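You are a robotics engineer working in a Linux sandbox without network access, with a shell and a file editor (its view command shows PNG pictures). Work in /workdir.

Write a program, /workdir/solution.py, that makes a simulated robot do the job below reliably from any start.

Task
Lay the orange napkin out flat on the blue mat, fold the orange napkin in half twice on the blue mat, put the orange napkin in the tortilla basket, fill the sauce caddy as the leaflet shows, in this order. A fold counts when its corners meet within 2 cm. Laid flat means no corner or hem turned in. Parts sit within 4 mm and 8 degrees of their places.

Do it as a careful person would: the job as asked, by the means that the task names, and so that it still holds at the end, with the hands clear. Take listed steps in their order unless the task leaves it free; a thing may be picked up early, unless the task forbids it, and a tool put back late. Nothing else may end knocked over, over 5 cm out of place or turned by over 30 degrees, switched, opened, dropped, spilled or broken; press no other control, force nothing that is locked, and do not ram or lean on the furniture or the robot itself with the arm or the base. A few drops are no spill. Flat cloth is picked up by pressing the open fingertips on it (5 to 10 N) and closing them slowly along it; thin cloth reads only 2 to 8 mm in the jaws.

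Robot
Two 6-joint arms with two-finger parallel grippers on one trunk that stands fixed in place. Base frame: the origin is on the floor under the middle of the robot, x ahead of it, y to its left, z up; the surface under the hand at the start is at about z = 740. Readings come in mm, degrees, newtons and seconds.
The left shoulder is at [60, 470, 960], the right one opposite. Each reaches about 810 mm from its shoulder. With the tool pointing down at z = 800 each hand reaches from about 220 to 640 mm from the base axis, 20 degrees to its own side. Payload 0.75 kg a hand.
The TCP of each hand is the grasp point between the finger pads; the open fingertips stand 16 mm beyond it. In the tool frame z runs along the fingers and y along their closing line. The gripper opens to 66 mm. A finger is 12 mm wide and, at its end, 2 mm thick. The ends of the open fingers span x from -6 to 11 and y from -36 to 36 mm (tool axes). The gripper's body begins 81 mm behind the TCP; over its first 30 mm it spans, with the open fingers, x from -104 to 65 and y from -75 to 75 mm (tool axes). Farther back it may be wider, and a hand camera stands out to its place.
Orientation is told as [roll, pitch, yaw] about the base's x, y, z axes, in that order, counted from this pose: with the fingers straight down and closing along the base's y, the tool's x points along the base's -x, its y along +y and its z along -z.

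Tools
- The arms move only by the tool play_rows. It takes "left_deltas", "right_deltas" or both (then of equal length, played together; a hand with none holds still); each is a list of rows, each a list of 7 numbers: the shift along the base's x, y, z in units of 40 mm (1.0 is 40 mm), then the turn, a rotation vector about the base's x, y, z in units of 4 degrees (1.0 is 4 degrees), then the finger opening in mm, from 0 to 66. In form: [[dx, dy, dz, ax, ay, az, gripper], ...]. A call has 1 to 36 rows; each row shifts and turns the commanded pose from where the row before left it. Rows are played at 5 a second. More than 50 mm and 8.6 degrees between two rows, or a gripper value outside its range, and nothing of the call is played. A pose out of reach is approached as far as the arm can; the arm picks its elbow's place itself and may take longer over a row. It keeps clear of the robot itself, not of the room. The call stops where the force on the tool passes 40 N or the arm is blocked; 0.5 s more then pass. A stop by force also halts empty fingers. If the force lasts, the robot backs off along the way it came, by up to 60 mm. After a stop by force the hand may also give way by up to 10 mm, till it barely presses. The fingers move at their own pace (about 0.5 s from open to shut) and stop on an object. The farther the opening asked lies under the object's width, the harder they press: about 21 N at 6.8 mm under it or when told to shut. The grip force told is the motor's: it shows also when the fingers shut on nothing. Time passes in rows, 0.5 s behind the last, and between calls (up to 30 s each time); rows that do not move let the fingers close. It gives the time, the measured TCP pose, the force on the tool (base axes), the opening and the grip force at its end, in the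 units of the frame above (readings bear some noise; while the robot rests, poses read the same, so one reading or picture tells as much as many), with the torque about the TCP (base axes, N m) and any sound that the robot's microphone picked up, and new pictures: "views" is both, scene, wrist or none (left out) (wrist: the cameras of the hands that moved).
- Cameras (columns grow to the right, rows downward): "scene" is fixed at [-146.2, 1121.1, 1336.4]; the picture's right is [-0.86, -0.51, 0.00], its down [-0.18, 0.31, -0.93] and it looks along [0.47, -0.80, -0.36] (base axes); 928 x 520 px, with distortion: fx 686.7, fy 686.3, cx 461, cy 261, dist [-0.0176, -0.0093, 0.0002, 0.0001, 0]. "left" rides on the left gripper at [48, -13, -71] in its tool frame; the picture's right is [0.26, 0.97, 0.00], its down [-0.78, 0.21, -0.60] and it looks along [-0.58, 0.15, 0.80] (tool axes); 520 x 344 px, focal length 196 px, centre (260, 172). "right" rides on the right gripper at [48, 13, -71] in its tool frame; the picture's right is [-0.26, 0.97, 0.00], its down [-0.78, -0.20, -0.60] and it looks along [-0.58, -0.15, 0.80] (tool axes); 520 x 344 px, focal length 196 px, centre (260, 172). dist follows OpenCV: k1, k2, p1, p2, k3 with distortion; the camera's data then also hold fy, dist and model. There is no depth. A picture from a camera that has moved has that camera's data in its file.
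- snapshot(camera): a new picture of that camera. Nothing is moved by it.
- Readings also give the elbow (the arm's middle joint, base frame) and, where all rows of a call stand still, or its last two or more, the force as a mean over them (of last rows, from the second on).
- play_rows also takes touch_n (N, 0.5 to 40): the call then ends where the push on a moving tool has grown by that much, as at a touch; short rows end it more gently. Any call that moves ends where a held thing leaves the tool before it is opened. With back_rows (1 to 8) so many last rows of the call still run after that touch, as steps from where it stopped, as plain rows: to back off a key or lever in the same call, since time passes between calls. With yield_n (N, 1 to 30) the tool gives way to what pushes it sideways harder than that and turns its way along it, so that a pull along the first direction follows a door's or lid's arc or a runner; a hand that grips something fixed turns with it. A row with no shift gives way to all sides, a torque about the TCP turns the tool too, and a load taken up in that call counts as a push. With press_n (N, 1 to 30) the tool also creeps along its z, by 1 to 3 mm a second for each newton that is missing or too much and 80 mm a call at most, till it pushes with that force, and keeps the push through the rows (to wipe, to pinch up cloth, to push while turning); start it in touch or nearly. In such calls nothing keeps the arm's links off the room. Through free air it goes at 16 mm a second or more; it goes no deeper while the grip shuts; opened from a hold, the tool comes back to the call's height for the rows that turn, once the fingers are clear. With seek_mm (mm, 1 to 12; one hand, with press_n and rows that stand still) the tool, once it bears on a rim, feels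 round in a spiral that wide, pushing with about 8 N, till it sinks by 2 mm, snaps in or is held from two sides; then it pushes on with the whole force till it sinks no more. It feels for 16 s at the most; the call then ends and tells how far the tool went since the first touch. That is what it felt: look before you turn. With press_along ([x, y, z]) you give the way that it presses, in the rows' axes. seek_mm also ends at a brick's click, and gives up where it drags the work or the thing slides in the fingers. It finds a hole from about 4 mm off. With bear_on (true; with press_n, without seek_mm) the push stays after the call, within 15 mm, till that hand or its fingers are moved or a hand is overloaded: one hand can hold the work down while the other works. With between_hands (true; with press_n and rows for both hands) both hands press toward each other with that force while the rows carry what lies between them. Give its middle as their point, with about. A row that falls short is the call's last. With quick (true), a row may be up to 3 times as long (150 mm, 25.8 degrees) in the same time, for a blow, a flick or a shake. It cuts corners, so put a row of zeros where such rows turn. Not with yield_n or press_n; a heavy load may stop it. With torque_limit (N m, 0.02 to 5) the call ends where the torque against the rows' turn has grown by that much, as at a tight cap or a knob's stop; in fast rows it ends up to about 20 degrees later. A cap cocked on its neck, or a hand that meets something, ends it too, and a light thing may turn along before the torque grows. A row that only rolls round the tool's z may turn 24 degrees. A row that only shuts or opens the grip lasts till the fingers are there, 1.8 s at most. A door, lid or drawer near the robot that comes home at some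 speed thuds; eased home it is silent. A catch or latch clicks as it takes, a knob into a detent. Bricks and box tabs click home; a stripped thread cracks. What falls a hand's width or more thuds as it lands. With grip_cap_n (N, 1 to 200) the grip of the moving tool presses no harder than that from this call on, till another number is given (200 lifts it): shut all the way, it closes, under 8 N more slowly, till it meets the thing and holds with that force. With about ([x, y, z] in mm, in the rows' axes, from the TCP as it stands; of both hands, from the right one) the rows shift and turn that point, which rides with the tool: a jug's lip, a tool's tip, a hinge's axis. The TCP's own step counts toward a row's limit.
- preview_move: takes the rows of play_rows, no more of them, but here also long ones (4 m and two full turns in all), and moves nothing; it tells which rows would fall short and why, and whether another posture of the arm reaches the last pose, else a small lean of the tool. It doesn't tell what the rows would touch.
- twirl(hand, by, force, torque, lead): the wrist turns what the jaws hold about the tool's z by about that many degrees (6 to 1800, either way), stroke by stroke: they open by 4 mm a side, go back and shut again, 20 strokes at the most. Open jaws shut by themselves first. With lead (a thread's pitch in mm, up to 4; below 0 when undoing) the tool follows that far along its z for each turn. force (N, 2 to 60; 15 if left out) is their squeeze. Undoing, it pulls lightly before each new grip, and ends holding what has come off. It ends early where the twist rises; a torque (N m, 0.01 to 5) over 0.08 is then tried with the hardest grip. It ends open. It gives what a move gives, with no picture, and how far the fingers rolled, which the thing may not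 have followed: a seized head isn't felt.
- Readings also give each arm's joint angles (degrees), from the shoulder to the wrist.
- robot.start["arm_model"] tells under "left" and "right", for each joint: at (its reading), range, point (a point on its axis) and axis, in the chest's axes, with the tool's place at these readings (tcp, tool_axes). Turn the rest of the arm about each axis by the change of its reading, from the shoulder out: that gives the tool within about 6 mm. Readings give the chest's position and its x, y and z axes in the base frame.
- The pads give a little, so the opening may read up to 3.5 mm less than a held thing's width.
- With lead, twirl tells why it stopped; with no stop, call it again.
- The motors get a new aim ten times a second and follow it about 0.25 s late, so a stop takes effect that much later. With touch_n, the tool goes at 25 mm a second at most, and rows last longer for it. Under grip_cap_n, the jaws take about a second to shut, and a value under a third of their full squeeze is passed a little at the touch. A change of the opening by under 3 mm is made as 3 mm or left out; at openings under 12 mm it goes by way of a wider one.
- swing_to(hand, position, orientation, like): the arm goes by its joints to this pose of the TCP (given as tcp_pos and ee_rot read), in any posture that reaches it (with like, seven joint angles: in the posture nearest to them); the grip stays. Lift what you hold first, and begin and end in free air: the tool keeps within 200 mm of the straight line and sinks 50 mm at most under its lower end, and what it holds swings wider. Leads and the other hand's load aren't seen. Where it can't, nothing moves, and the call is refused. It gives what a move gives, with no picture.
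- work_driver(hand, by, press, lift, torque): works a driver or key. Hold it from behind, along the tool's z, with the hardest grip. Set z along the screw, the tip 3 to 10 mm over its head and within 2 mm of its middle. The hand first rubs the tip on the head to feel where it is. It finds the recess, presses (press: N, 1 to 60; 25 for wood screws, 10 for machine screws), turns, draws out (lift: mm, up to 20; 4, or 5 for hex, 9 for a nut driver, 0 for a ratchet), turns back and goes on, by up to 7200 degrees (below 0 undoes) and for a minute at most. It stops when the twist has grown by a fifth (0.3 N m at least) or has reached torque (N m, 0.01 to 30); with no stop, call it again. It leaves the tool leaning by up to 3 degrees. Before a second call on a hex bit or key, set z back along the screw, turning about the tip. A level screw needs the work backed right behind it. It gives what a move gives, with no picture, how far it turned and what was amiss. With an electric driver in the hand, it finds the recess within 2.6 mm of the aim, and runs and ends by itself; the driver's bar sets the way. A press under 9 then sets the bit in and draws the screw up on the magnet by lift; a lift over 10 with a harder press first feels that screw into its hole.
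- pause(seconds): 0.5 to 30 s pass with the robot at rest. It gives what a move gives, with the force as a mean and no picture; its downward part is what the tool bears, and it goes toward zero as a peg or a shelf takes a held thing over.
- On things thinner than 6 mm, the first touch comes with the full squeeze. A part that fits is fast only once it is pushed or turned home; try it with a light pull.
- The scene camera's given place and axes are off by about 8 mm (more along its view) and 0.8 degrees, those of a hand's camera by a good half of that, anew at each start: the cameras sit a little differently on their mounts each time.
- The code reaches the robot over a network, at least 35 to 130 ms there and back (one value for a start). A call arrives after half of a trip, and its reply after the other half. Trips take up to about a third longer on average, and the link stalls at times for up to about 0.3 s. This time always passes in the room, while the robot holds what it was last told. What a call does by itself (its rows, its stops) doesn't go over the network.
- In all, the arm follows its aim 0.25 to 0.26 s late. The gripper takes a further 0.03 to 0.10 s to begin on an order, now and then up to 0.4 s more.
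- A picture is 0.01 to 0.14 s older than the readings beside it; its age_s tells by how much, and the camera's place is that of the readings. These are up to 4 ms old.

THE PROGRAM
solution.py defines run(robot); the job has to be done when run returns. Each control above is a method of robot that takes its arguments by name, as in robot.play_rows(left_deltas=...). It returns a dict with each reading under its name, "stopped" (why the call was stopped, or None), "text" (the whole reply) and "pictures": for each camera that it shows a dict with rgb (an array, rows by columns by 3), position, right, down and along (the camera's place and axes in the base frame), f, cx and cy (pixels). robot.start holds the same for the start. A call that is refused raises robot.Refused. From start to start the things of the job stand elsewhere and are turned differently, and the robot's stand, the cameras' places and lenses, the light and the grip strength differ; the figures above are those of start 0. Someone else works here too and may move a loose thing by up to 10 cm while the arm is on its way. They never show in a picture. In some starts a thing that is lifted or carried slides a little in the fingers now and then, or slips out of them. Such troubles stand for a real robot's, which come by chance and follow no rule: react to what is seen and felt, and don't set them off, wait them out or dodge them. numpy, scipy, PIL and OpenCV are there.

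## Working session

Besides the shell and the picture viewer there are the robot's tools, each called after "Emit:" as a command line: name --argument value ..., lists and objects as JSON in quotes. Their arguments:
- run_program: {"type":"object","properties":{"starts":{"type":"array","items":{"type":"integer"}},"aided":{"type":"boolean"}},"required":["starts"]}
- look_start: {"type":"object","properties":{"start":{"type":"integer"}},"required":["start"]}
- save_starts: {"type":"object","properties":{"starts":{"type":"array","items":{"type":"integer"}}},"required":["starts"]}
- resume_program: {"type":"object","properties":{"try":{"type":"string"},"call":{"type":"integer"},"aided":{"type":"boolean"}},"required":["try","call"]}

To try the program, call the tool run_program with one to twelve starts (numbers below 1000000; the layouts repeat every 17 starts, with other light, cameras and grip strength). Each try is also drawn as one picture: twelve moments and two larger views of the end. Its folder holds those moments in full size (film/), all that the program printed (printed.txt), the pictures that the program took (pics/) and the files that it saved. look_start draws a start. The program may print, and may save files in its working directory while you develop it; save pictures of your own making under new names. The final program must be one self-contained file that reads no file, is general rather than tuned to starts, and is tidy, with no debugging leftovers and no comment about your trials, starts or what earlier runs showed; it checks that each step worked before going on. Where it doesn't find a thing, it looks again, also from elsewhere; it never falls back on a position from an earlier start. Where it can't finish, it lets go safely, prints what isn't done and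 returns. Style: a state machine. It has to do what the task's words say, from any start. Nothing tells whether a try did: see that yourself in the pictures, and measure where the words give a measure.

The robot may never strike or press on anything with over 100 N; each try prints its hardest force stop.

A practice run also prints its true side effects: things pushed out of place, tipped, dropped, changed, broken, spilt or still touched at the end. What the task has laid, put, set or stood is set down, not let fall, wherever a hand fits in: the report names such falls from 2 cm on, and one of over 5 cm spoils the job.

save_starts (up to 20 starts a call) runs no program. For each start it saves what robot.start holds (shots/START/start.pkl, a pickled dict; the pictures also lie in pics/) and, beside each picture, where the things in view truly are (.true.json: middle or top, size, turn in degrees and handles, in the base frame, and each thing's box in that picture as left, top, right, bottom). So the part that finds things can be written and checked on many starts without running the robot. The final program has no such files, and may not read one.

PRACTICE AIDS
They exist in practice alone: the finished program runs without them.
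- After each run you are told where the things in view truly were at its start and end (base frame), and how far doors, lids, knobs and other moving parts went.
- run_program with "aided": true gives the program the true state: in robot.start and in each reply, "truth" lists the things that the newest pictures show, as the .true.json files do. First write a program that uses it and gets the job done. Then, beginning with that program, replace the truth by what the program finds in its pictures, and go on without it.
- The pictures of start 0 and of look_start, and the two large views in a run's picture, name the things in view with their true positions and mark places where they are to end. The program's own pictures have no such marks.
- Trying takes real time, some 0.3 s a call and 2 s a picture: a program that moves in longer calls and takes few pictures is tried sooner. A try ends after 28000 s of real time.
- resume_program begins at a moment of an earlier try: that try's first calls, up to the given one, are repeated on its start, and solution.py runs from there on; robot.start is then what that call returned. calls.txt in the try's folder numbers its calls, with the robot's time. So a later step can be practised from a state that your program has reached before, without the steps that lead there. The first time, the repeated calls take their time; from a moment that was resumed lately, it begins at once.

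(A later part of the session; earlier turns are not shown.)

View /workdir/tmp/a.png

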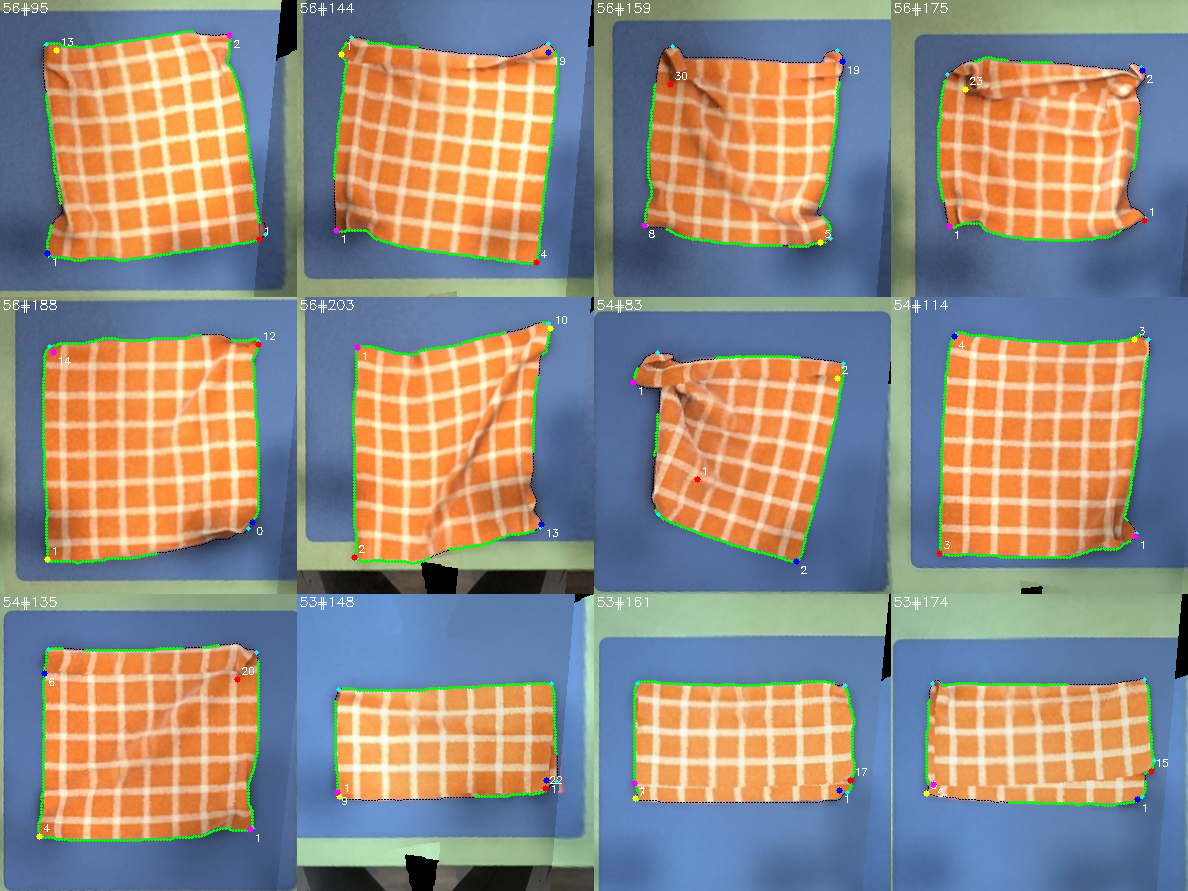

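```bash
cd /workdir; wc -l src/*.py; cat src/a_core.py src/c_rig.py
```

```text
   328 src/a_core.py
   146 src/b_calib.py
   180 src/c_rig.py
   115 src/d_room.py
   217 src/e_sheet.py
   267 src/f_cloth.py
   334 src/g_napkin.py
   332 src/h_things.py
   377 src/i_caddy.py
   200 src/m_job.py
    92 src/z_dev.py
  2588 total
"""Spread and fold the napkin, lay it in the basket, then fill the sauce caddy.

Lengths are in mm and angles in degrees. All poses are true poses in the base
frame: each arm first calibrates itself on the mat and on its own fingers.
"""
import functools
import itertools
import re

import cv2
import numpy as np
from scipy.ndimage import (gaussian_filter, gaussian_filter1d, map_coordinates, maximum_filter,
                           maximum_filter1d, median_filter)
from scipy.optimize import least_squares

HANDS = ("left", "right")
UP = np.array([0.0, 0.0, 1.0])
TABLE_Z = 740.0
MAT_Z = 742.0
MAT_HALF = np.array([190.0, 200.0])
OPEN = 66.0
TIP = np.array([3.5, 0.0, 16.0])    # middle between the fingertips, tool frame
WRIST_REACH = 592.0                 # from the shoulder to the wrist, with a margin
HAND_LENGTH = 200.0                 # from the wrist to the TCP
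LEAST_RISE = 12.5                   # of the upper arm over the level
LINK_LENGTH = 305.0                 # upper arm and forearm

# Balls (x, y, z in the tool frame, radius) that cover the hand's body and one shut finger.
BODY = np.array([[-3, y, -96, 21] for y in np.linspace(-56, 56, 6)]
                + [[x, y, z, radius] for y in (-12, 12) for x, z, radius in
                   ((48, -78, 17), (25, -88, 13), (-38, -122, 20), (-64, -116, 22), (-88, -104, 21))]
                + [[0, 0, -130, 38], [0, 0, -168, 42]])
FINGER = np.array([[3, 2, 11, 5], [3, 4, -3, 8], [2, 7, -19, 13], [12, 11, -44, 15], [-12, 11, -44, 15],
                   [-2, 20, -70, 22]])

# Outline of the two open fingers in the left camera's view (tool frame):
# inner edge, tip, outer edge. The right camera sees its mirror image.
FINGERS = np.array([
    [[-14.6, -35.3, -46.7], [-1.4, -32.9, 16.1], [9.0, -32.9, 16.1], [21.2, -50.8, -36.7]],
    [[-14.8, 33.1, -46.7], [-1.4, 32.9, 16.0], [8.8, 32.9, 16.1], [18.0, 43.6, -22.0]]])


class Trouble(Exception):
    """The job cannot go on."""


# ---------------------------------------------------------------- geometry

def unit(v):
    return np.asarray(v, float) / (np.linalg.norm(v) + 1e-9)


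def norm(v):
    return np.linalg.norm(v, axis=-1)


def wrap(angle, period=360.0):
    return (angle + period / 2) % period - period / 2


def bearing(v):
    return np.degrees(np.arctan2(v[1], v[0]))


def along(angle):
    return np.array([np.cos(np.radians(angle)), np.sin(np.radians(angle))])


def across(v):
    """The plane vector turned by a quarter turn to the left."""
    return np.array([-v[1], v[0]])


def at(xy, z):
    return np.array([xy[0], xy[1], z], float)


def turn(rotvec):
    return cv2.Rodrigues(np.radians(np.asarray(rotvec, float)))[0]


def turn_of(matrix):
    return np.degrees(cv2.Rodrigues(np.asarray(matrix, float))[0].ravel())


def turn2(angle):
    return turn([0, 0, angle])[:2, :2]


def tool(heading, tilt=0.0, roll=0.0):
    """Tool axes: the camera looks towards `heading`, the fingers lean that way by `tilt`."""
    return turn([0, 0, heading]) @ turn([0, -tilt, 0]) @ turn([roll, 0, 0]) @ np.diag([-1.0, 1, -1])


def sample(image, pixels):
    return map_coordinates(image, [pixels[..., 1], pixels[..., 0]], order=1, mode="nearest")


class View:
    """A picture with the pose of its camera."""

    def __init__(self, picture, axes, position):
        self.rgb, self.axes, self.position = picture["rgb"], axes, position
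        self.focal = picture["f"]
        self.centre = np.array([picture["cx"], picture["cy"]]) - 0.5
        self.fingers = []

    def free(self):
        """The part of the picture that the fingers do not hide."""
        free = np.ones(self.rgb.shape[:2], np.uint8)
        for root, inner, outer, back in self.fingers:
            outline = [inner + 6 * (root - inner), inner, outer, outer + 9 * (back - outer)]
            cv2.fillPoly(free, [np.int32(outline)], 0)
        return cv2.erode(free, np.ones((7, 7)))

    def project(self, points):
        local = (np.asarray(points) - self.position) @ self.axes
        return local[..., :2] / np.maximum(local[..., 2:], 1.0) * self.focal + self.centre

    def rays(self, pixels):
        flat = (np.asarray(pixels, float) - self.centre) / self.focal
        return np.concatenate([flat, np.ones(flat.shape[:-1] + (1,))], -1) @ self.axes.T

    def on_plane(self, pixels, z):
        rays = self.rays(pixels)
        depth = (z - self.position[2]) / np.minimum(rays[..., 2:], -0.02)
        return self.position[:2] + depth * rays[..., :2]

    def shows(self, pixels, margin=0):
        size = np.array(self.rgb.shape[1::-1])
        return np.all((pixels >= margin) & (pixels <= size - 1 - margin), axis=-1)

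    def sees(self, pixels):
        return self.shows(pixels, 1) & (sample(self.free, pixels) > 0)


# ---------------------------------------------------------------- one arm

class Arm:
    """Kinematics of one arm, and the errors that lie between its readings and the truth."""

    JOINTS = [0, 1, 3, 4, 5, 6]
    # Spread of: six joint offsets, base shift, camera turn and camera shift on the hand.
    SPREAD = np.array([1.3, 0.6, 0.6, 3, 2, 3] + [5.0] * 3 + [0.45] * 3 + [4.5] * 3)
    # How far friction holds each joint back, and how far it sags under the wrist and the tool.
    PLAY = np.array([0.28, -0.12, 0.4, 0.07, 0.07, 0.29])
    SAG = np.array([[0, 0.49, 1.14, 0, 0, 0], [0, 1.0, -0.28, 1.95, 1.39, 0]])

    def __init__(self, side, start):
        model = start["arm_model"][side]
        chest = np.array(start["chest position"])
        self.side = side
        self.sign = 1 if side == "left" else -1
        self.zero = np.array(model["at"])[self.JOINTS]
        self.limits = np.array(model["range"])[self.JOINTS]
        self.joint_axes = [unit(a) for a in np.array(model["axis"])[self.JOINTS]]
        self.joint_points = np.array(model["point"])[self.JOINTS] + chest
        self.shoulder = self.joint_points[1]
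        u, _, v = np.linalg.svd(np.array(model["tool_axes"]).T)
        self.zero_pose = u @ v, np.array(model["tcp"]) + chest
        self.roll_sign = np.sign(self.joint_axes[5] @ self.zero_pose[0][:, 2])
        self.errors = np.zeros(15)
        self.grip = OPEN
        self.note(start)
        self.ways = np.zeros(6)                 # the way that each joint last turned
        self.lead = self.needed_lead(self.joints)    # from the tool to its command

    def note(self, reply):
        roll, pitch, yaw = reply[self.side + "_ee_rot"]
        self.read_axes = tool(yaw, -pitch, roll)
        self.read_tcp = np.array(reply[self.side + "_tcp_pos"])
        self.joints = np.array(reply[self.side + "_joint angles"])[self.JOINTS]
        self.width = reply[self.side + "_gripper_width"]
        self.force = np.array(reply[self.side + "_force"])

    def forward(self, joints):
        """Tool axes, TCP and Jacobian."""
        rot, shift, axes, points = np.eye(3), np.zeros(3), [], []
        for axis, point, angle in zip(self.joint_axes, self.joint_points, joints - self.zero):
            axes.append(rot @ axis)
            points.append(rot @ point + shift)
            step = turn(axes[-1] * angle)
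            rot, shift = step @ rot, step @ (shift - points[-1]) + points[-1]
        tcp = rot @ self.zero_pose[1] + shift
        jacobian = np.vstack([np.transpose(axes), np.radians(np.cross(axes, tcp - points).T)])
        return rot @ self.zero_pose[0], tcp, jacobian

    def solve(self, axes, tcp, joints):
        """Joint angles for a pose, going on from the given ones."""
        for _ in range(25):
            now_axes, now_tcp, jacobian = self.forward(joints)
            miss = np.r_[turn_of(axes @ now_axes.T), tcp - now_tcp]
            if norm(miss) < 0.05:
                break
            joints = joints + self.joint_step(jacobian, miss)
            joints[2] = max(joints[2], 12)
        return joints

    @staticmethod
    def joint_step(jacobian, motion):
        step = np.linalg.solve(jacobian.T @ jacobian + 0.003 * np.eye(6), jacobian.T @ motion)
        return step * min(1.0, 20 / (np.abs(step).max() + 1e-9))

    def needed_lead(self, joints):
        """The turn and shift by which the command must lead the tool against sag and friction."""
        axes, _, jacobian = self.forward(joints)
        hand = np.radians(np.cross(jacobian[:3].T, HAND_LENGTH * axes[:, 2])[:, 2])
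        levers = np.array([jacobian[5] - hand, jacobian[5]]) / 10
        play = self.PLAY + [0, abs(levers[0, 1]), 0, 0, 0, 0]
        return jacobian @ ((self.SAG * levers).sum(0) + self.ways * play)

    def leading(self, rows, press):
        """The rows to command so that the soft arm follows the given ones."""
        joints, led = self.joints, []
        strain = (self.lead - self.needed_lead(joints)) * bool(press)
        for row in rows:
            motion = np.r_[4 * np.array(row[3:6]), 40 * np.array(row[:3])]
            step = self.joint_step(self.forward(joints)[2], motion)
            joints = joints + step
            joints[2] = max(joints[2], 12)
            self.ways = np.clip(self.ways + 14 * step * (np.abs(step) > 0.02), -1, 1)
            self.lead[:3] = turn(motion[:3]) @ self.lead[:3]
            extra = self.needed_lead(joints) + strain - self.lead
            for share in (1, 0.5, 0.25, 0):
                whole = motion + share * extra
                if norm(whole[:3]) < 8.55 and norm(whole[3:]) < 49.8:
                    break
            self.lead = self.lead + share * extra
            led.append([*whole[3:] / 40, *whole[:3] / 4, row[6]])
        return np.array(led)

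    def follow(self, reply, rows, press):
        """Take in the reply to these rows; a press leaves the command behind and below the tool."""
        axes, tcp = self.read_axes, self.read_tcp
        self.note(reply)
        self.grip = float(rows[-1][6])
        if "now the measured one" in reply["text"]:
            self.lead = np.zeros(6)
        elif press:
            asked = np.sum(rows, 0)
            self.lead[:3] += 4 * asked[3:6] - turn_of(self.read_axes @ axes.T)
            self.lead[3:5] += 40 * asked[:2] - (self.read_tcp - tcp)[:2]
            reach = norm((self.read_tcp - self.shoulder)[:2]) / 1000
            self.lead[5] = self.needed_lead(self.joints)[5] - 4.5 * reach ** 2 * (press + 1.5)
        else:
            self.lead = self.needed_lead(self.joints)

    def correction(self, joints, errors):
        """The rigid motion that takes the hand as it is read to the hand as it is."""
        read_axes, read_tcp, _ = self.forward(joints)
        axes, tcp, _ = self.forward(joints + errors[:6])
        rot = axes @ read_axes.T
        return rot, tcp + errors[6:9] - rot @ read_tcp

    def pose(self):
        """True tool axes and the true place of the fingertips."""
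        rot, shift = self.correction(self.joints, self.errors)
        axes = rot @ self.read_axes
        return axes, rot @ self.read_tcp + shift + axes @ TIP

    def reading_for(self, axes, tip, joints):
        """The axes, TCP and joint angles that are read when the fingertips truly stand so."""
        offsets = self.errors[:6]
        joints = self.solve(axes, tip - axes @ TIP - self.errors[6:9], joints + offsets) - offsets
        if abs(wrap(joints[3])) > 130:
            joints[3:] = joints[3] + 180, -joints[4], joints[5] + 180
        joints[3], joints[5] = wrap(joints[3]), np.clip(wrap(joints[5]), -166, 166)
        return self.forward(joints)[:2] + (joints,)

    def overreach(self, axes, tip):
        """By about how much the wrist lies too far or too low for the arm; at most 0 if in reach."""
        span = tip - axes @ TIP - HAND_LENGTH * axes[:, 2] - self.shoulder
        length = norm(span)
        rise = np.arcsin(span[2] / length) + np.arccos(min(length / (2 * LINK_LENGTH), 1))
        return max(length - WRIST_REACH, 3 * (LEAST_RISE - np.degrees(rise)))

    def outward(self, point):
        return bearing(np.asarray(point)[:2] - self.shoulder[:2])

    def leaned(self, tip, axes, least=0.0):
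        """These tool axes, leaning away from the shoulder as far as it takes to reach the point."""
        sideways = at(-across(along(self.outward(tip))), 0)
        best = np.inf, axes
        for lean in np.arange(least, 70, 1.5):
            leaning = turn(lean * sideways) @ axes
            beyond = self.overreach(leaning, tip)
            if beyond <= 0:
                return leaning
            best = min(best, (beyond + lean / 20, leaning), key=lambda entry: entry[0])
        return best[1]

    def balls(self, axes, tip, opening=OPEN):
        """Centres and radii of balls that cover the hand and the forearm."""
        hand = np.vstack([BODY, FINGER + [0, opening / 2, 0, 0],
                          FINGER * [1, -1, 1, 1] - [0, opening / 2, 0, 0]])
        tcp = tip - axes @ TIP
        wrist = tcp - HAND_LENGTH * axes[:, 2]
        span = wrist - self.shoulder
        rise = np.sqrt(max(LINK_LENGTH ** 2 - span @ span / 4, 0))
        elbow = wrist - span / 2 + rise * unit(np.cross(np.cross(span, UP), span))
        forearm = np.linspace(wrist, elbow, 8)
        return np.vstack([tcp + hand[:, :3] @ axes.T, forearm]), np.r_[hand[:, 3], [40.0] * 8]

    def raw(self, picture):
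        """A picture of this hand's camera together with the arm's readings."""
        return dict(picture, joints=self.joints, tool=self.read_axes, tcp=self.read_tcp,
                    width=self.width)

    def mounted(self, raw, errors):
        """The view in the tool frame."""
        axes = raw["tool"].T @ np.column_stack([raw["right"], raw["down"], raw["along"]])
        position = raw["tool"].T @ (raw["position"] - raw["tcp"])
        return View(raw, turn(errors[9:12]) @ axes, position + errors[12:15])

    def view(self, raw, errors=None):
        """The view in the base frame."""
        errors = self.errors if errors is None else errors
        local = self.mounted(raw, errors)
        rot, shift = self.correction(raw["joints"], errors)
        position = rot @ (raw["tcp"] + raw["tool"] @ local.position) + shift
        view = View(raw, rot @ raw["tool"] @ local.axes, position)
        view.fingers = local.project(self.fingers(raw["width"]))
        return view

    def fingers(self, opening=OPEN):
        inward = np.array([[[0, 1, 0]], [[0, -1, 0]]]) * (OPEN - opening) / 2
        return (FINGERS + inward) * [1, self.sign, 1]


# ---------------------------------------------------------------- both arms

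def pose(tip=None, axes=None, grip=None, pace=45.0):
    """A waypoint of the fingertips; what is left out stays. `pace` is in mm a row."""
    return tip, axes, grip, pace


def apart(first, second):
    """The least distance between two sets of balls."""
    return (norm(first[0][:, None] - second[0]) - first[1][:, None] - second[1]).min()


def in_step(ways):
    """The hands' ways as lists of equal length."""
    ways = {side: way if isinstance(way, list) else [way] for side, way in ways.items()}
    count = max(map(len, ways.values()))
    return {side: way + [pose()] * (count - len(way)) for side, way in ways.items()}


class Leg:
    """A straight move between two readings; the wrist rolls the way that its range allows."""

    def __init__(self, arm, here, there, grip, pace):
        self.start, self.shift, self.grip = here[0], there[1] - here[1], grip
        self.roll = np.array([0, 0, arm.roll_sign * (there[2][5] - here[2][5])])
        self.swing = turn_of(there[0] @ turn(-self.roll) @ here[0].T)
        turning = max(norm(turn_of(self.axes(u + 0.01) @ self.axes(u).T)) for u in (0, 0.5, 1))
        self.rows = max(norm(self.shift) / pace, 100 * turning / 8.4, 1)

    def axes(self, share):
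        return turn(self.swing * share) @ self.start @ turn(self.roll * share)

    def played(self, shares):
        return [[*self.shift * (b - a) / 40, *turn_of(self.axes(b) @ self.axes(a).T) / 4, self.grip]
                for a, b in zip(shares, shares[1:])]


class Rig:
    """Moves the arms to true poses and takes pictures."""

    def __init__(self, robot):
        self.robot = robot
        self.arms = {side: Arm(side, robot.start) for side in HANDS}
        self.reply = robot.start
        self.stopped = None
        self.patience = 3

    def tip(self, side):
        return self.arms[side].pose()[1]

    def axes(self, side):
        return self.arms[side].pose()[0]

    def play(self, rows, **options):
        """Play rows in as many calls as they need; gives the number of a row that fell short."""
        total, press = len(next(iter(rows.values()))), options.get("press_n")
        for first in range(0, total, 36):
            parts = {side: np.array(r[first:first + 36], float) for side, r in rows.items()}
            led = {side + "_deltas": self.arms[side].leading(part, press).tolist()
                   for side, part in parts.items()}
            self.reply = self.robot.play_rows(**led, **options)
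            self.stopped = self.reply["stopped"]
            for side, arm in self.arms.items():
                if side in parts:
                    arm.follow(self.reply, parts[side], press)
                else:
                    arm.note(self.reply)
            short = re.search(r"out of reach.*?row (\d+)", self.reply["text"])
            if self.stopped or short:
                return first + int(short.group(1)) if short and not self.stopped else None
        return None

    def move(self, ways, rest=0, **options):
        """Go through each hand's waypoints, the hands keeping step; true unless stopped."""
        ways = in_step(ways)
        count = len(next(iter(ways.values())))
        legs = {side: self.legs(self.arms[side], way) for side, way in ways.items()}
        rows, ends = {side: [] for side in ways}, []
        for number in range(count):
            steps = int(np.ceil(max(legs[side][number].rows for side in ways)))
            shares = np.linspace(0, 1, steps + 1)
            if number == count - 1 and max(norm(legs[s][number].shift) for s in ways) > 13 * steps:
                shares = np.insert(shares, -1, 1 - 0.32 / steps)
            for side in ways:
                rows[side] += legs[side][number].played(shares)
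            ends.append(len(rows[side]))
        for side in ways:
            rows[side] += [[0] * 6 + [rows[side][-1][6]]] * rest
        short = self.play(rows, **options)
        # A row that falls short ends its call: go on from there, but not for ever.
        if short and short < ends[-1] and self.patience > 0:
            self.patience -= 1
            done = np.searchsorted(ends, short, side="right")
            self.move({side: way[done:] for side, way in ways.items()}, rest, **options)
            self.patience += 1
        return not self.stopped

    @staticmethod
    def legs(arm, way):
        (axes, tip), grip = arm.pose(), arm.grip
        here, legs = (arm.read_axes, arm.read_tcp, arm.joints), []
        for new_tip, new_axes, new_grip, pace in way:
            grip = grip if new_grip is None else new_grip
            there = here
            if new_tip is not None or new_axes is not None:
                tip = tip if new_tip is None else np.asarray(new_tip, float)
                axes = axes if new_axes is None else new_axes
                there = arm.reading_for(arm.leaned(tip, axes), tip, here[2])
            legs.append(Leg(arm, here, there, grip, pace))
            here = there
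        return legs

    def settle(self, goals, within=2.0, tries=2):
        """Take up what the soft joints left of a move; goals are (tip, axes) for each hand."""
        for _ in range(tries):
            off = {s: pose(*goal, pace=6) for s, goal in goals.items()
                   if norm(goal[0] - self.tip(s)) > within}
            if not off:
                break
            self.move(off)

    def picture(self, side):
        """A new picture of a hand's camera, with the readings."""
        return self.arms[side].raw(self.robot.snapshot(camera=side)["pictures"][side])

    def view(self, side):
        return self.arms[side].view(self.picture(side))

    def closest(self, *turns):
        """How close the arms come to each other over these moves."""
        poses, least = {side: arm.pose() for side, arm in self.arms.items()}, np.inf
        for ways in map(in_step, turns):
            for stops in zip(*ways.values()):
                goals = dict(poses)
                for side, (tip, axes, _, _) in zip(ways, stops):
                    tip = poses[side][1] if tip is None else np.asarray(tip)
                    goals[side] = self.arms[side].leaned(tip, poses[side][0] if axes is None else axes), tip
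                for share in np.linspace(0.2, 1, 5):
                    least = min(least, apart(*(self.arms[side].balls(
                        turn(share * turn_of(goals[side][0] @ axes.T)) @ axes,
                        tip + share * (goals[side][1] - tip)) for side, (axes, tip) in poses.items())))
                poses = goals
        return least

    def travel(self, ways, **options):
        """Move through free air: both hands at once, or in turn if they would come too close."""
        plans = [[ways]]
        if len(ways) == 2:
            plans += [[{side: ways[side]} for side in order] for order in (HANDS, HANDS[::-1])]
        turns = max(plans, key=lambda plan: min(self.closest(*plan) + 8 * (len(plan) == 1), 40))
        return all([self.move(ways, **options) for ways in turns])

    def look(self, ways):
        """Move, come to rest and give the views of the hands that moved."""
        self.travel(ways, rest=2)
        return [self.view(side) for side in ways]


# Left-hand poses (x, y, z, heading, tilt) for the calibration; the right hand mirrors them.
SURVEY = {
    "left": [(330, 150, 960, -45, -10), (400, 140, 890, -92, 0), (400, 110, 880, -52, 28),
             (290, 150, 830, -48, 10), (300, 110, 1030, -5, -15), (520, 200, 960, -100, 5)],
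    "right": [(330, -200, 960, 45, -10), (400, -200, 900, 92, 0), (400, -170, 900, 52, 28),
              (300, -170, 900, 40, 5), (300, -150, 1030, 5, -15), (540, -420, 980, 110, 15)]}


def survey(rig, lift=0.0):
    """Photograph the mat from several postures and calibrate the arms; gives the mat's place."""
    raws = {side: [] for side in HANDS}
    for stops in zip(*(SURVEY[side] for side in HANDS)):
        rig.move({side: pose([x, y, z + lift], tool(heading, tilt), OPEN)
                  for side, (x, y, z, heading, tilt) in zip(HANDS, stops)}, rest=2)
        for side in HANDS:
            raws[side].append(rig.picture(side))
    for arm in rig.arms.values():
        arm.errors = np.zeros(15)
    mat, miss = calibrate(rig.arms, raws)
    return mat if miss < 1.0 else None
```

```bash
cd /workdir; cat src/f_cloth.py
```

```text
# ---------------------------------------------------------------- handling cloth

CREEP = 2.5    # a hand slides about so far outward as it starts to press
PRESS = 8.0    # of the fingertips on the cloth, in newtons
DOWN = [0, 0, -1]


class Grab:
    """Where and how a hand pinches cloth; `inward` leads from there into the cloth."""

    def __init__(self, point, inward, opening, heading=None, strict=35.0):
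        self.point, self.inward, self.opening, self.strict = np.asarray(point), inward, opening, strict
        self.heading = bearing(inward) if heading is None else heading
        self.roll, self.by_edge, self.still, self.onward = np.zeros(3), False, False, None

    @classmethod
    def at_edge(cls, edge, inward, reach, still=False, roll=5.0):
        """One finger beside the cloth pushes its edge up against the other, `reach` inside it.

        The outer finger is rolled lower. With `still`, the inner one stays where it is;
        else the hand rolls level as it closes.
        """
        opening = reach + 11
        grab = cls(edge + (reach - opening / 2) * inward, inward, opening, bearing(inward) + 90, 8.0)
        grab.roll, grab.by_edge, grab.still = roll * at(-across(inward), 0), True, still
        return grab

    @classmethod
    def on_line(cls, edge, inward, onward, inset):
        """The fingers close on a line that runs inward from the edge; `onward` leads across it."""
        grab = cls(edge + inset * inward, inward, 44, strict=6.0)
        grab.onward = onward
        return grab

    def widen(self):
        self.point, self.opening = self.point + 3 * self.inward, min(self.opening + 6, OPEN)

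    def closing(self):
        """Rows that come to bear and then close the fingers, in an unbroken motion."""
        shares = np.r_[[1] * 6, np.linspace(1, 0, 7), 0, 0]
        shifts = -np.diff(shares, prepend=1)[:, None] * at(self.inward, 0) * self.opening / 80
        turns = np.diff(np.clip(3 * shares - 1.5, 0, 1), prepend=1)[:, None] * self.roll * 0.3
        return stirred(np.c_[shifts * self.still, turns * (not self.still), self.opening * shares])


def stirred(rows):
    """These rows with a tremor too small to matter, so that each takes its time and no more."""
    rows = np.array(rows, float)
    rows[:, 0] += 0.004 * (-1) ** np.arange(len(rows))
    return rows


class Hands:
    """Pinching, carrying and laying down cloth with one hand or both."""

    def __init__(self, rig, room):
        self.rig, self.room = rig, room
        self.headings = {}    # of the hands that hold cloth

    def tips(self):
        return {side: self.rig.tip(side) for side in self.headings}

    def survey(self):
        """Both hands rise over the mat; gives their views."""
        x, y = self.room.mat[:2]
        return self.tidied(self.rig.look({
            side: [self.raised(side), pose([x - 85, y + 30 + 150 * arm.sign, 1035], tool(-100 * arm.sign, 5), OPEN)]
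            for side, arm in self.rig.arms.items()}))

    def tidied(self, views):
        """These views without the other things that have warm colours."""
        self.room.blank_out(views, ["caddy", *CRUETS])
        return views

    def look_at(self, spot, back=150.0):
        """The view of the nearer hand from so far short of a spot on the table."""
        side = "left" if spot[1] > self.room.mat[1] else "right"
        arm, ways = self.rig.arms[side], {s: self.parked(s) for s in HANDS}
        heading, back = arm.outward(spot), min(back, norm(spot - arm.shoulder[:2]) - 270)
        tilt = bearing([330, back + 48]) - 18
        ways[side][1] = pose(at(spot - back * along(heading), 985), tool(heading, tilt), OPEN)
        self.rig.travel(ways, rest=2)
        return self.tidied([self.rig.view(side)])[0]

    def close_up(self, side, point, layers=1):
        """The napkin round that point, as a hand sees it from just above."""
        return Sheet([self.rig.view(side)], self.room.mat, point, half=80, z=MAT_Z + 2 * layers)

    def raised(self, side, z=890.0):
        """A waypoint straight over the hand."""
        tip = self.rig.tip(side)
        return pose() if tip[2] > z - 15 else pose(at(tip, z))

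    def parked(self, side):
        """The way of an idle hand to where it hinders nothing."""
        sign = self.rig.arms[side].sign
        return [self.raised(side), pose([340, 330 * sign, 1010], tool(-65 * sign, 5), OPEN)]

    def withdraw(self):
        self.rig.travel({side: self.parked(side) for side in HANDS})

    def approach(self, goals, grips):
        """Bring hands over their (tip, axes) goals, an idle one out of the way; true if they got there."""
        ways = {side: self.parked(side) for side in HANDS}
        for side, (tip, axes) in goals.items():
            ways[side] = [self.raised(side), pose(at(tip, 885), axes, grips[side]),
                          pose(tip + 45 * UP, axes), pose(tip + 18 * UP, pace=20)]
        return self.rig.travel(ways) and all(norm(self.rig.tip(side) - tip - 18 * UP) < 25
                                             for side, (tip, _) in goals.items())

    def plan(self, grabs):
        """Stances for {hand: Grab}, or None if there are none."""
        return self.room.together({
            side: self.room.stances(side, at(grab.point, MAT_Z), grab.heading, grab.opening, grab.strict,
                                    turn(grab.roll))
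            for side, grab in grabs.items()})

    def landing(self, side, grab):
        """Where to aim the fingertips so that they come to bear on the grab's point."""
        return at(grab.point - CREEP * along(self.rig.arms[side].outward(grab.point)), MAT_Z)

    def hover(self, grabs, stances):
        """Bring the open fingers just over their points; true if they got there."""
        return self.approach({side: (self.landing(side, grab), stances[side][2]) for side, grab in grabs.items()},
                             {side: grab.opening for side, grab in grabs.items()})

    def land(self, grabs, stances, exact):
        """Lower the open fingers to the cloth; if it must be exact, try until they bear at the right place."""
        rig, aims = self.rig, {side: self.landing(side, grab) for side, grab in grabs.items()}
        for tries_left in (2, 1, 0):
            rig.move({side: pose(aim + 5 * UP, stances[side][2], pace=7) for side, aim in aims.items()})
            if not (exact and tries_left):
                return
            rig.play({side: stirred([[0] * 6 + [grabs[side].opening]] * 5) for side in aims},
                     press_n=PRESS - 2, press_along=DOWN)
            misses = {side: grabs[side].point - rig.tip(side)[:2] for side in aims}
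            note('landed', **{s[0]: np.array([m @ across(grabs[s].inward), m @ grabs[s].inward]) for s, m in misses.items()})  # dev
            aims = {side: aims[side] + at(0.8 * miss, 0) for side, miss in misses.items()
                    if abs(miss @ across(grabs[side].inward)) > 1.6 or norm(miss) > 3}
            if not aims:
                return
            rig.move({side: [pose(rig.tip(side) + 9 * UP, pace=9), pose(aim + 16 * UP, pace=9)]
                      for side, aim in aims.items()})

    def pinch(self, grabs, stances, exact=False):
        """From just above, pinch the cloth and lift it a little; a hand that gets none tries again."""
        rig, empty = self.rig, dict(grabs)
        for attempt in range(3):
            if attempt:
                for grab in empty.values():
                    grab.widen()
                rig.move({side: [pose(self.landing(side, grab) + 20 * UP, stances[side][2], grab.opening), pose()]
                          for side, grab in empty.items()})
            self.land(empty, stances, exact)
            self.squeeze(empty)
            w0 = {s: rig.arms[s].width for s in empty}; t0 = {s: rig.arms[s].pose() for s in empty}  # dev
            if exact: [rig.picture(s) for s in empty]; note('tuck', _points={s: (g.point, g.inward) for s, g in empty.items()})  # dev
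            rig.move({side: [pose(rig.tip(side) + 14 * UP, pace=7), pose()] for side in empty})
            pinched(rig, grabs, empty, attempt, w0, t0)  # dev
            empty = {side: grab for side, grab in empty.items() if not self.grips(side)}
            if not empty:
                break
        self.headings = {side: stances[side][1] for side in grabs}
        return not empty

    def squeeze(self, grabs):
        """Press the open fingertips on the cloth and close them slowly, until they bite."""
        rig = self.rig
        rig.play({side: grab.closing() for side, grab in grabs.items()}, press_n=PRESS, press_along=DOWN)
        OPT['first'] = {s: (rig.arms[s].width, rig.reply[s + "_finger_force"], bool(rig.stopped)) for s in grabs}  # dev
        for force in (PRESS - 1, 3):
            if all(rig.arms[side].width < 9 and rig.reply[side + "_finger_force"] > 14 for side in grabs):
                break
            rig.play(dict.fromkeys(grabs, stirred(np.zeros((3, 7)))), press_n=force, press_along=DOWN)

    def unpinch(self, grabs):
        """Undo a pinch: press the fingers down again and open them along the cloth."""
        rig = self.rig
        rig.move({side: pose(at(grab.point, MAT_Z + 6), pace=8) for side, grab in grabs.items()})
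        rig.play({side: stirred([[0] * 6 + [opening] for opening in (0, 0, 0, 0, 12, 18, 24, 30, 30)])
                  for side in grabs}, press_n=3, press_along=DOWN)
        rig.move({side: pose(rig.tip(side) + 45 * UP, pace=12) for side in grabs})
        self.headings = {}

    def grips(self, side):
        return 0.4 < self.rig.arms[side].width < 15

    def holding(self):
        return all(map(self.grips, self.headings))

    def forget_empty(self):
        """Hands that have lost the cloth move out of the way."""
        for side in list(self.headings):
            if not self.grips(side):
                del self.headings[side]
                self.rig.move({side: self.parked(side)})

    def carry(self, path, **options):
        """Take the held cloth through ({hand: point}, pace) waypoints; true if it is still held."""
        ways = {side: [] for side in self.headings}
        for tips, pace in path:
            axes = self.room.carrying(tips, self.headings)
            for side in ways:
                ways[side].append(pose(tips[side], axes[side], pace=pace))
        return self.rig.move(ways, **options) and self.holding()

    def shake(self):
        """Jerk the held cloth up and down, so that its folds fall open."""
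        rows = [[0, 0, step, 0, 0, 0, 0] for step in (0.75, -1.5, 1.5, -1.5, 0.75, 0, 0)]
        self.rig.play(dict.fromkeys(self.headings, rows), quick=True)

    def release(self, opening=50.0):
        """Open where the hands are, then draw them up."""
        if self.headings:
            self.rig.move({side: [pose(grip=opening), pose(), pose(), pose(), pose(tip + 45 * UP, pace=15)]
                           for side, tip in self.tips().items()})
        self.headings = {}

    def slip_off(self, onward):
        """Loosen the fingers and draw them on, so that the held edge falls that way."""
        step = at(onward, 0)
        self.rig.move({side: [pose(grip=14), pose(), pose(tip + 14 * step, grip=20, pace=7),
                              pose(tip + 24 * step + 3 * UP, grip=30, pace=7),
                              pose(tip + 26 * step + 50 * UP, grip=40, pace=16)]
                       for side, tip in self.tips().items()})
        self.headings = {}

    def set_down(self):
        """Lower what is held and let go of it."""
        if self.headings:
            self.rig.move({side: pose(at(tip, MAT_Z + 16), pace=20) for side, tip in self.tips().items()})
            self.release()

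    def dab(self, corners, floor=MAT_Z, force=4.0):
        """Shut fingers glide out over curled corners and press them flat; corners are {hand: (point, inward)}."""
        rig = self.rig
        stances = self.plan({side: Grab(point + 6 * inward, inward, 0, bearing(inward) + 90, 45.0)
                             for side, (point, inward) in corners.items()})
        goals = {side: (at(corners[side][0] + 42 * corners[side][1], floor), stance[2])
                 for side, stance in (stances or {}).items()}
        if goals and self.approach(goals, dict.fromkeys(corners, 0)):
            rig.move({side: [pose(at(point + depth * inward, floor + height), stances[side][2], pace=8)
                             for depth, height in ((38, 8), (8, 7))] for side, (point, inward) in corners.items()})
            rig.play(dict.fromkeys(corners, stirred(np.zeros((5, 7)))), press_n=force, press_along=DOWN)
            rig.move({side: pose(rig.tip(side) + 45 * UP, pace=15) for side in corners})

    def nudge(self, jobs, floor=MAT_Z):
        """Press shut fingers lightly on the top layer and draw it along; jobs are {hand: (point, shift)}."""
        rig = self.rig
        stances = self.plan({side: Grab(point, across(unit(shift)), 0, strict=90)
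                             for side, (point, shift) in jobs.items()})
        goals = {side: (at(jobs[side][0], floor + 2), stance[2]) for side, stance in (stances or {}).items()}
        if not (goals and self.approach(goals, dict.fromkeys(jobs, 0))):
            return
        rig.move({side: pose(tip + 7 * UP, axes, pace=7) for side, (tip, axes) in goals.items()})
        rig.play(dict.fromkeys(jobs, stirred(np.zeros((5, 7)))), press_n=2.5, press_along=DOWN)
        ends = {side: rig.tip(side)[:2] + shift for side, (_, shift) in jobs.items()}
        for _ in range(4):
            rests = {side: end - rig.tip(side)[:2] for side, end in ends.items()}
            if max(map(norm, rests.values())) < 1.5:
                break
            rig.play({side: [[*rest / 160, 0, 0, 0, 0, 0]] * 4 for side, rest in rests.items()},
                     press_n=2.5, press_along=DOWN)
        rig.move({side: pose(rig.tip(side) + 45 * UP, pace=15) for side in jobs})
        note('nudged', **{s[0]: np.round(jobs[s][1]).tolist() for s in jobs})  # dev
```

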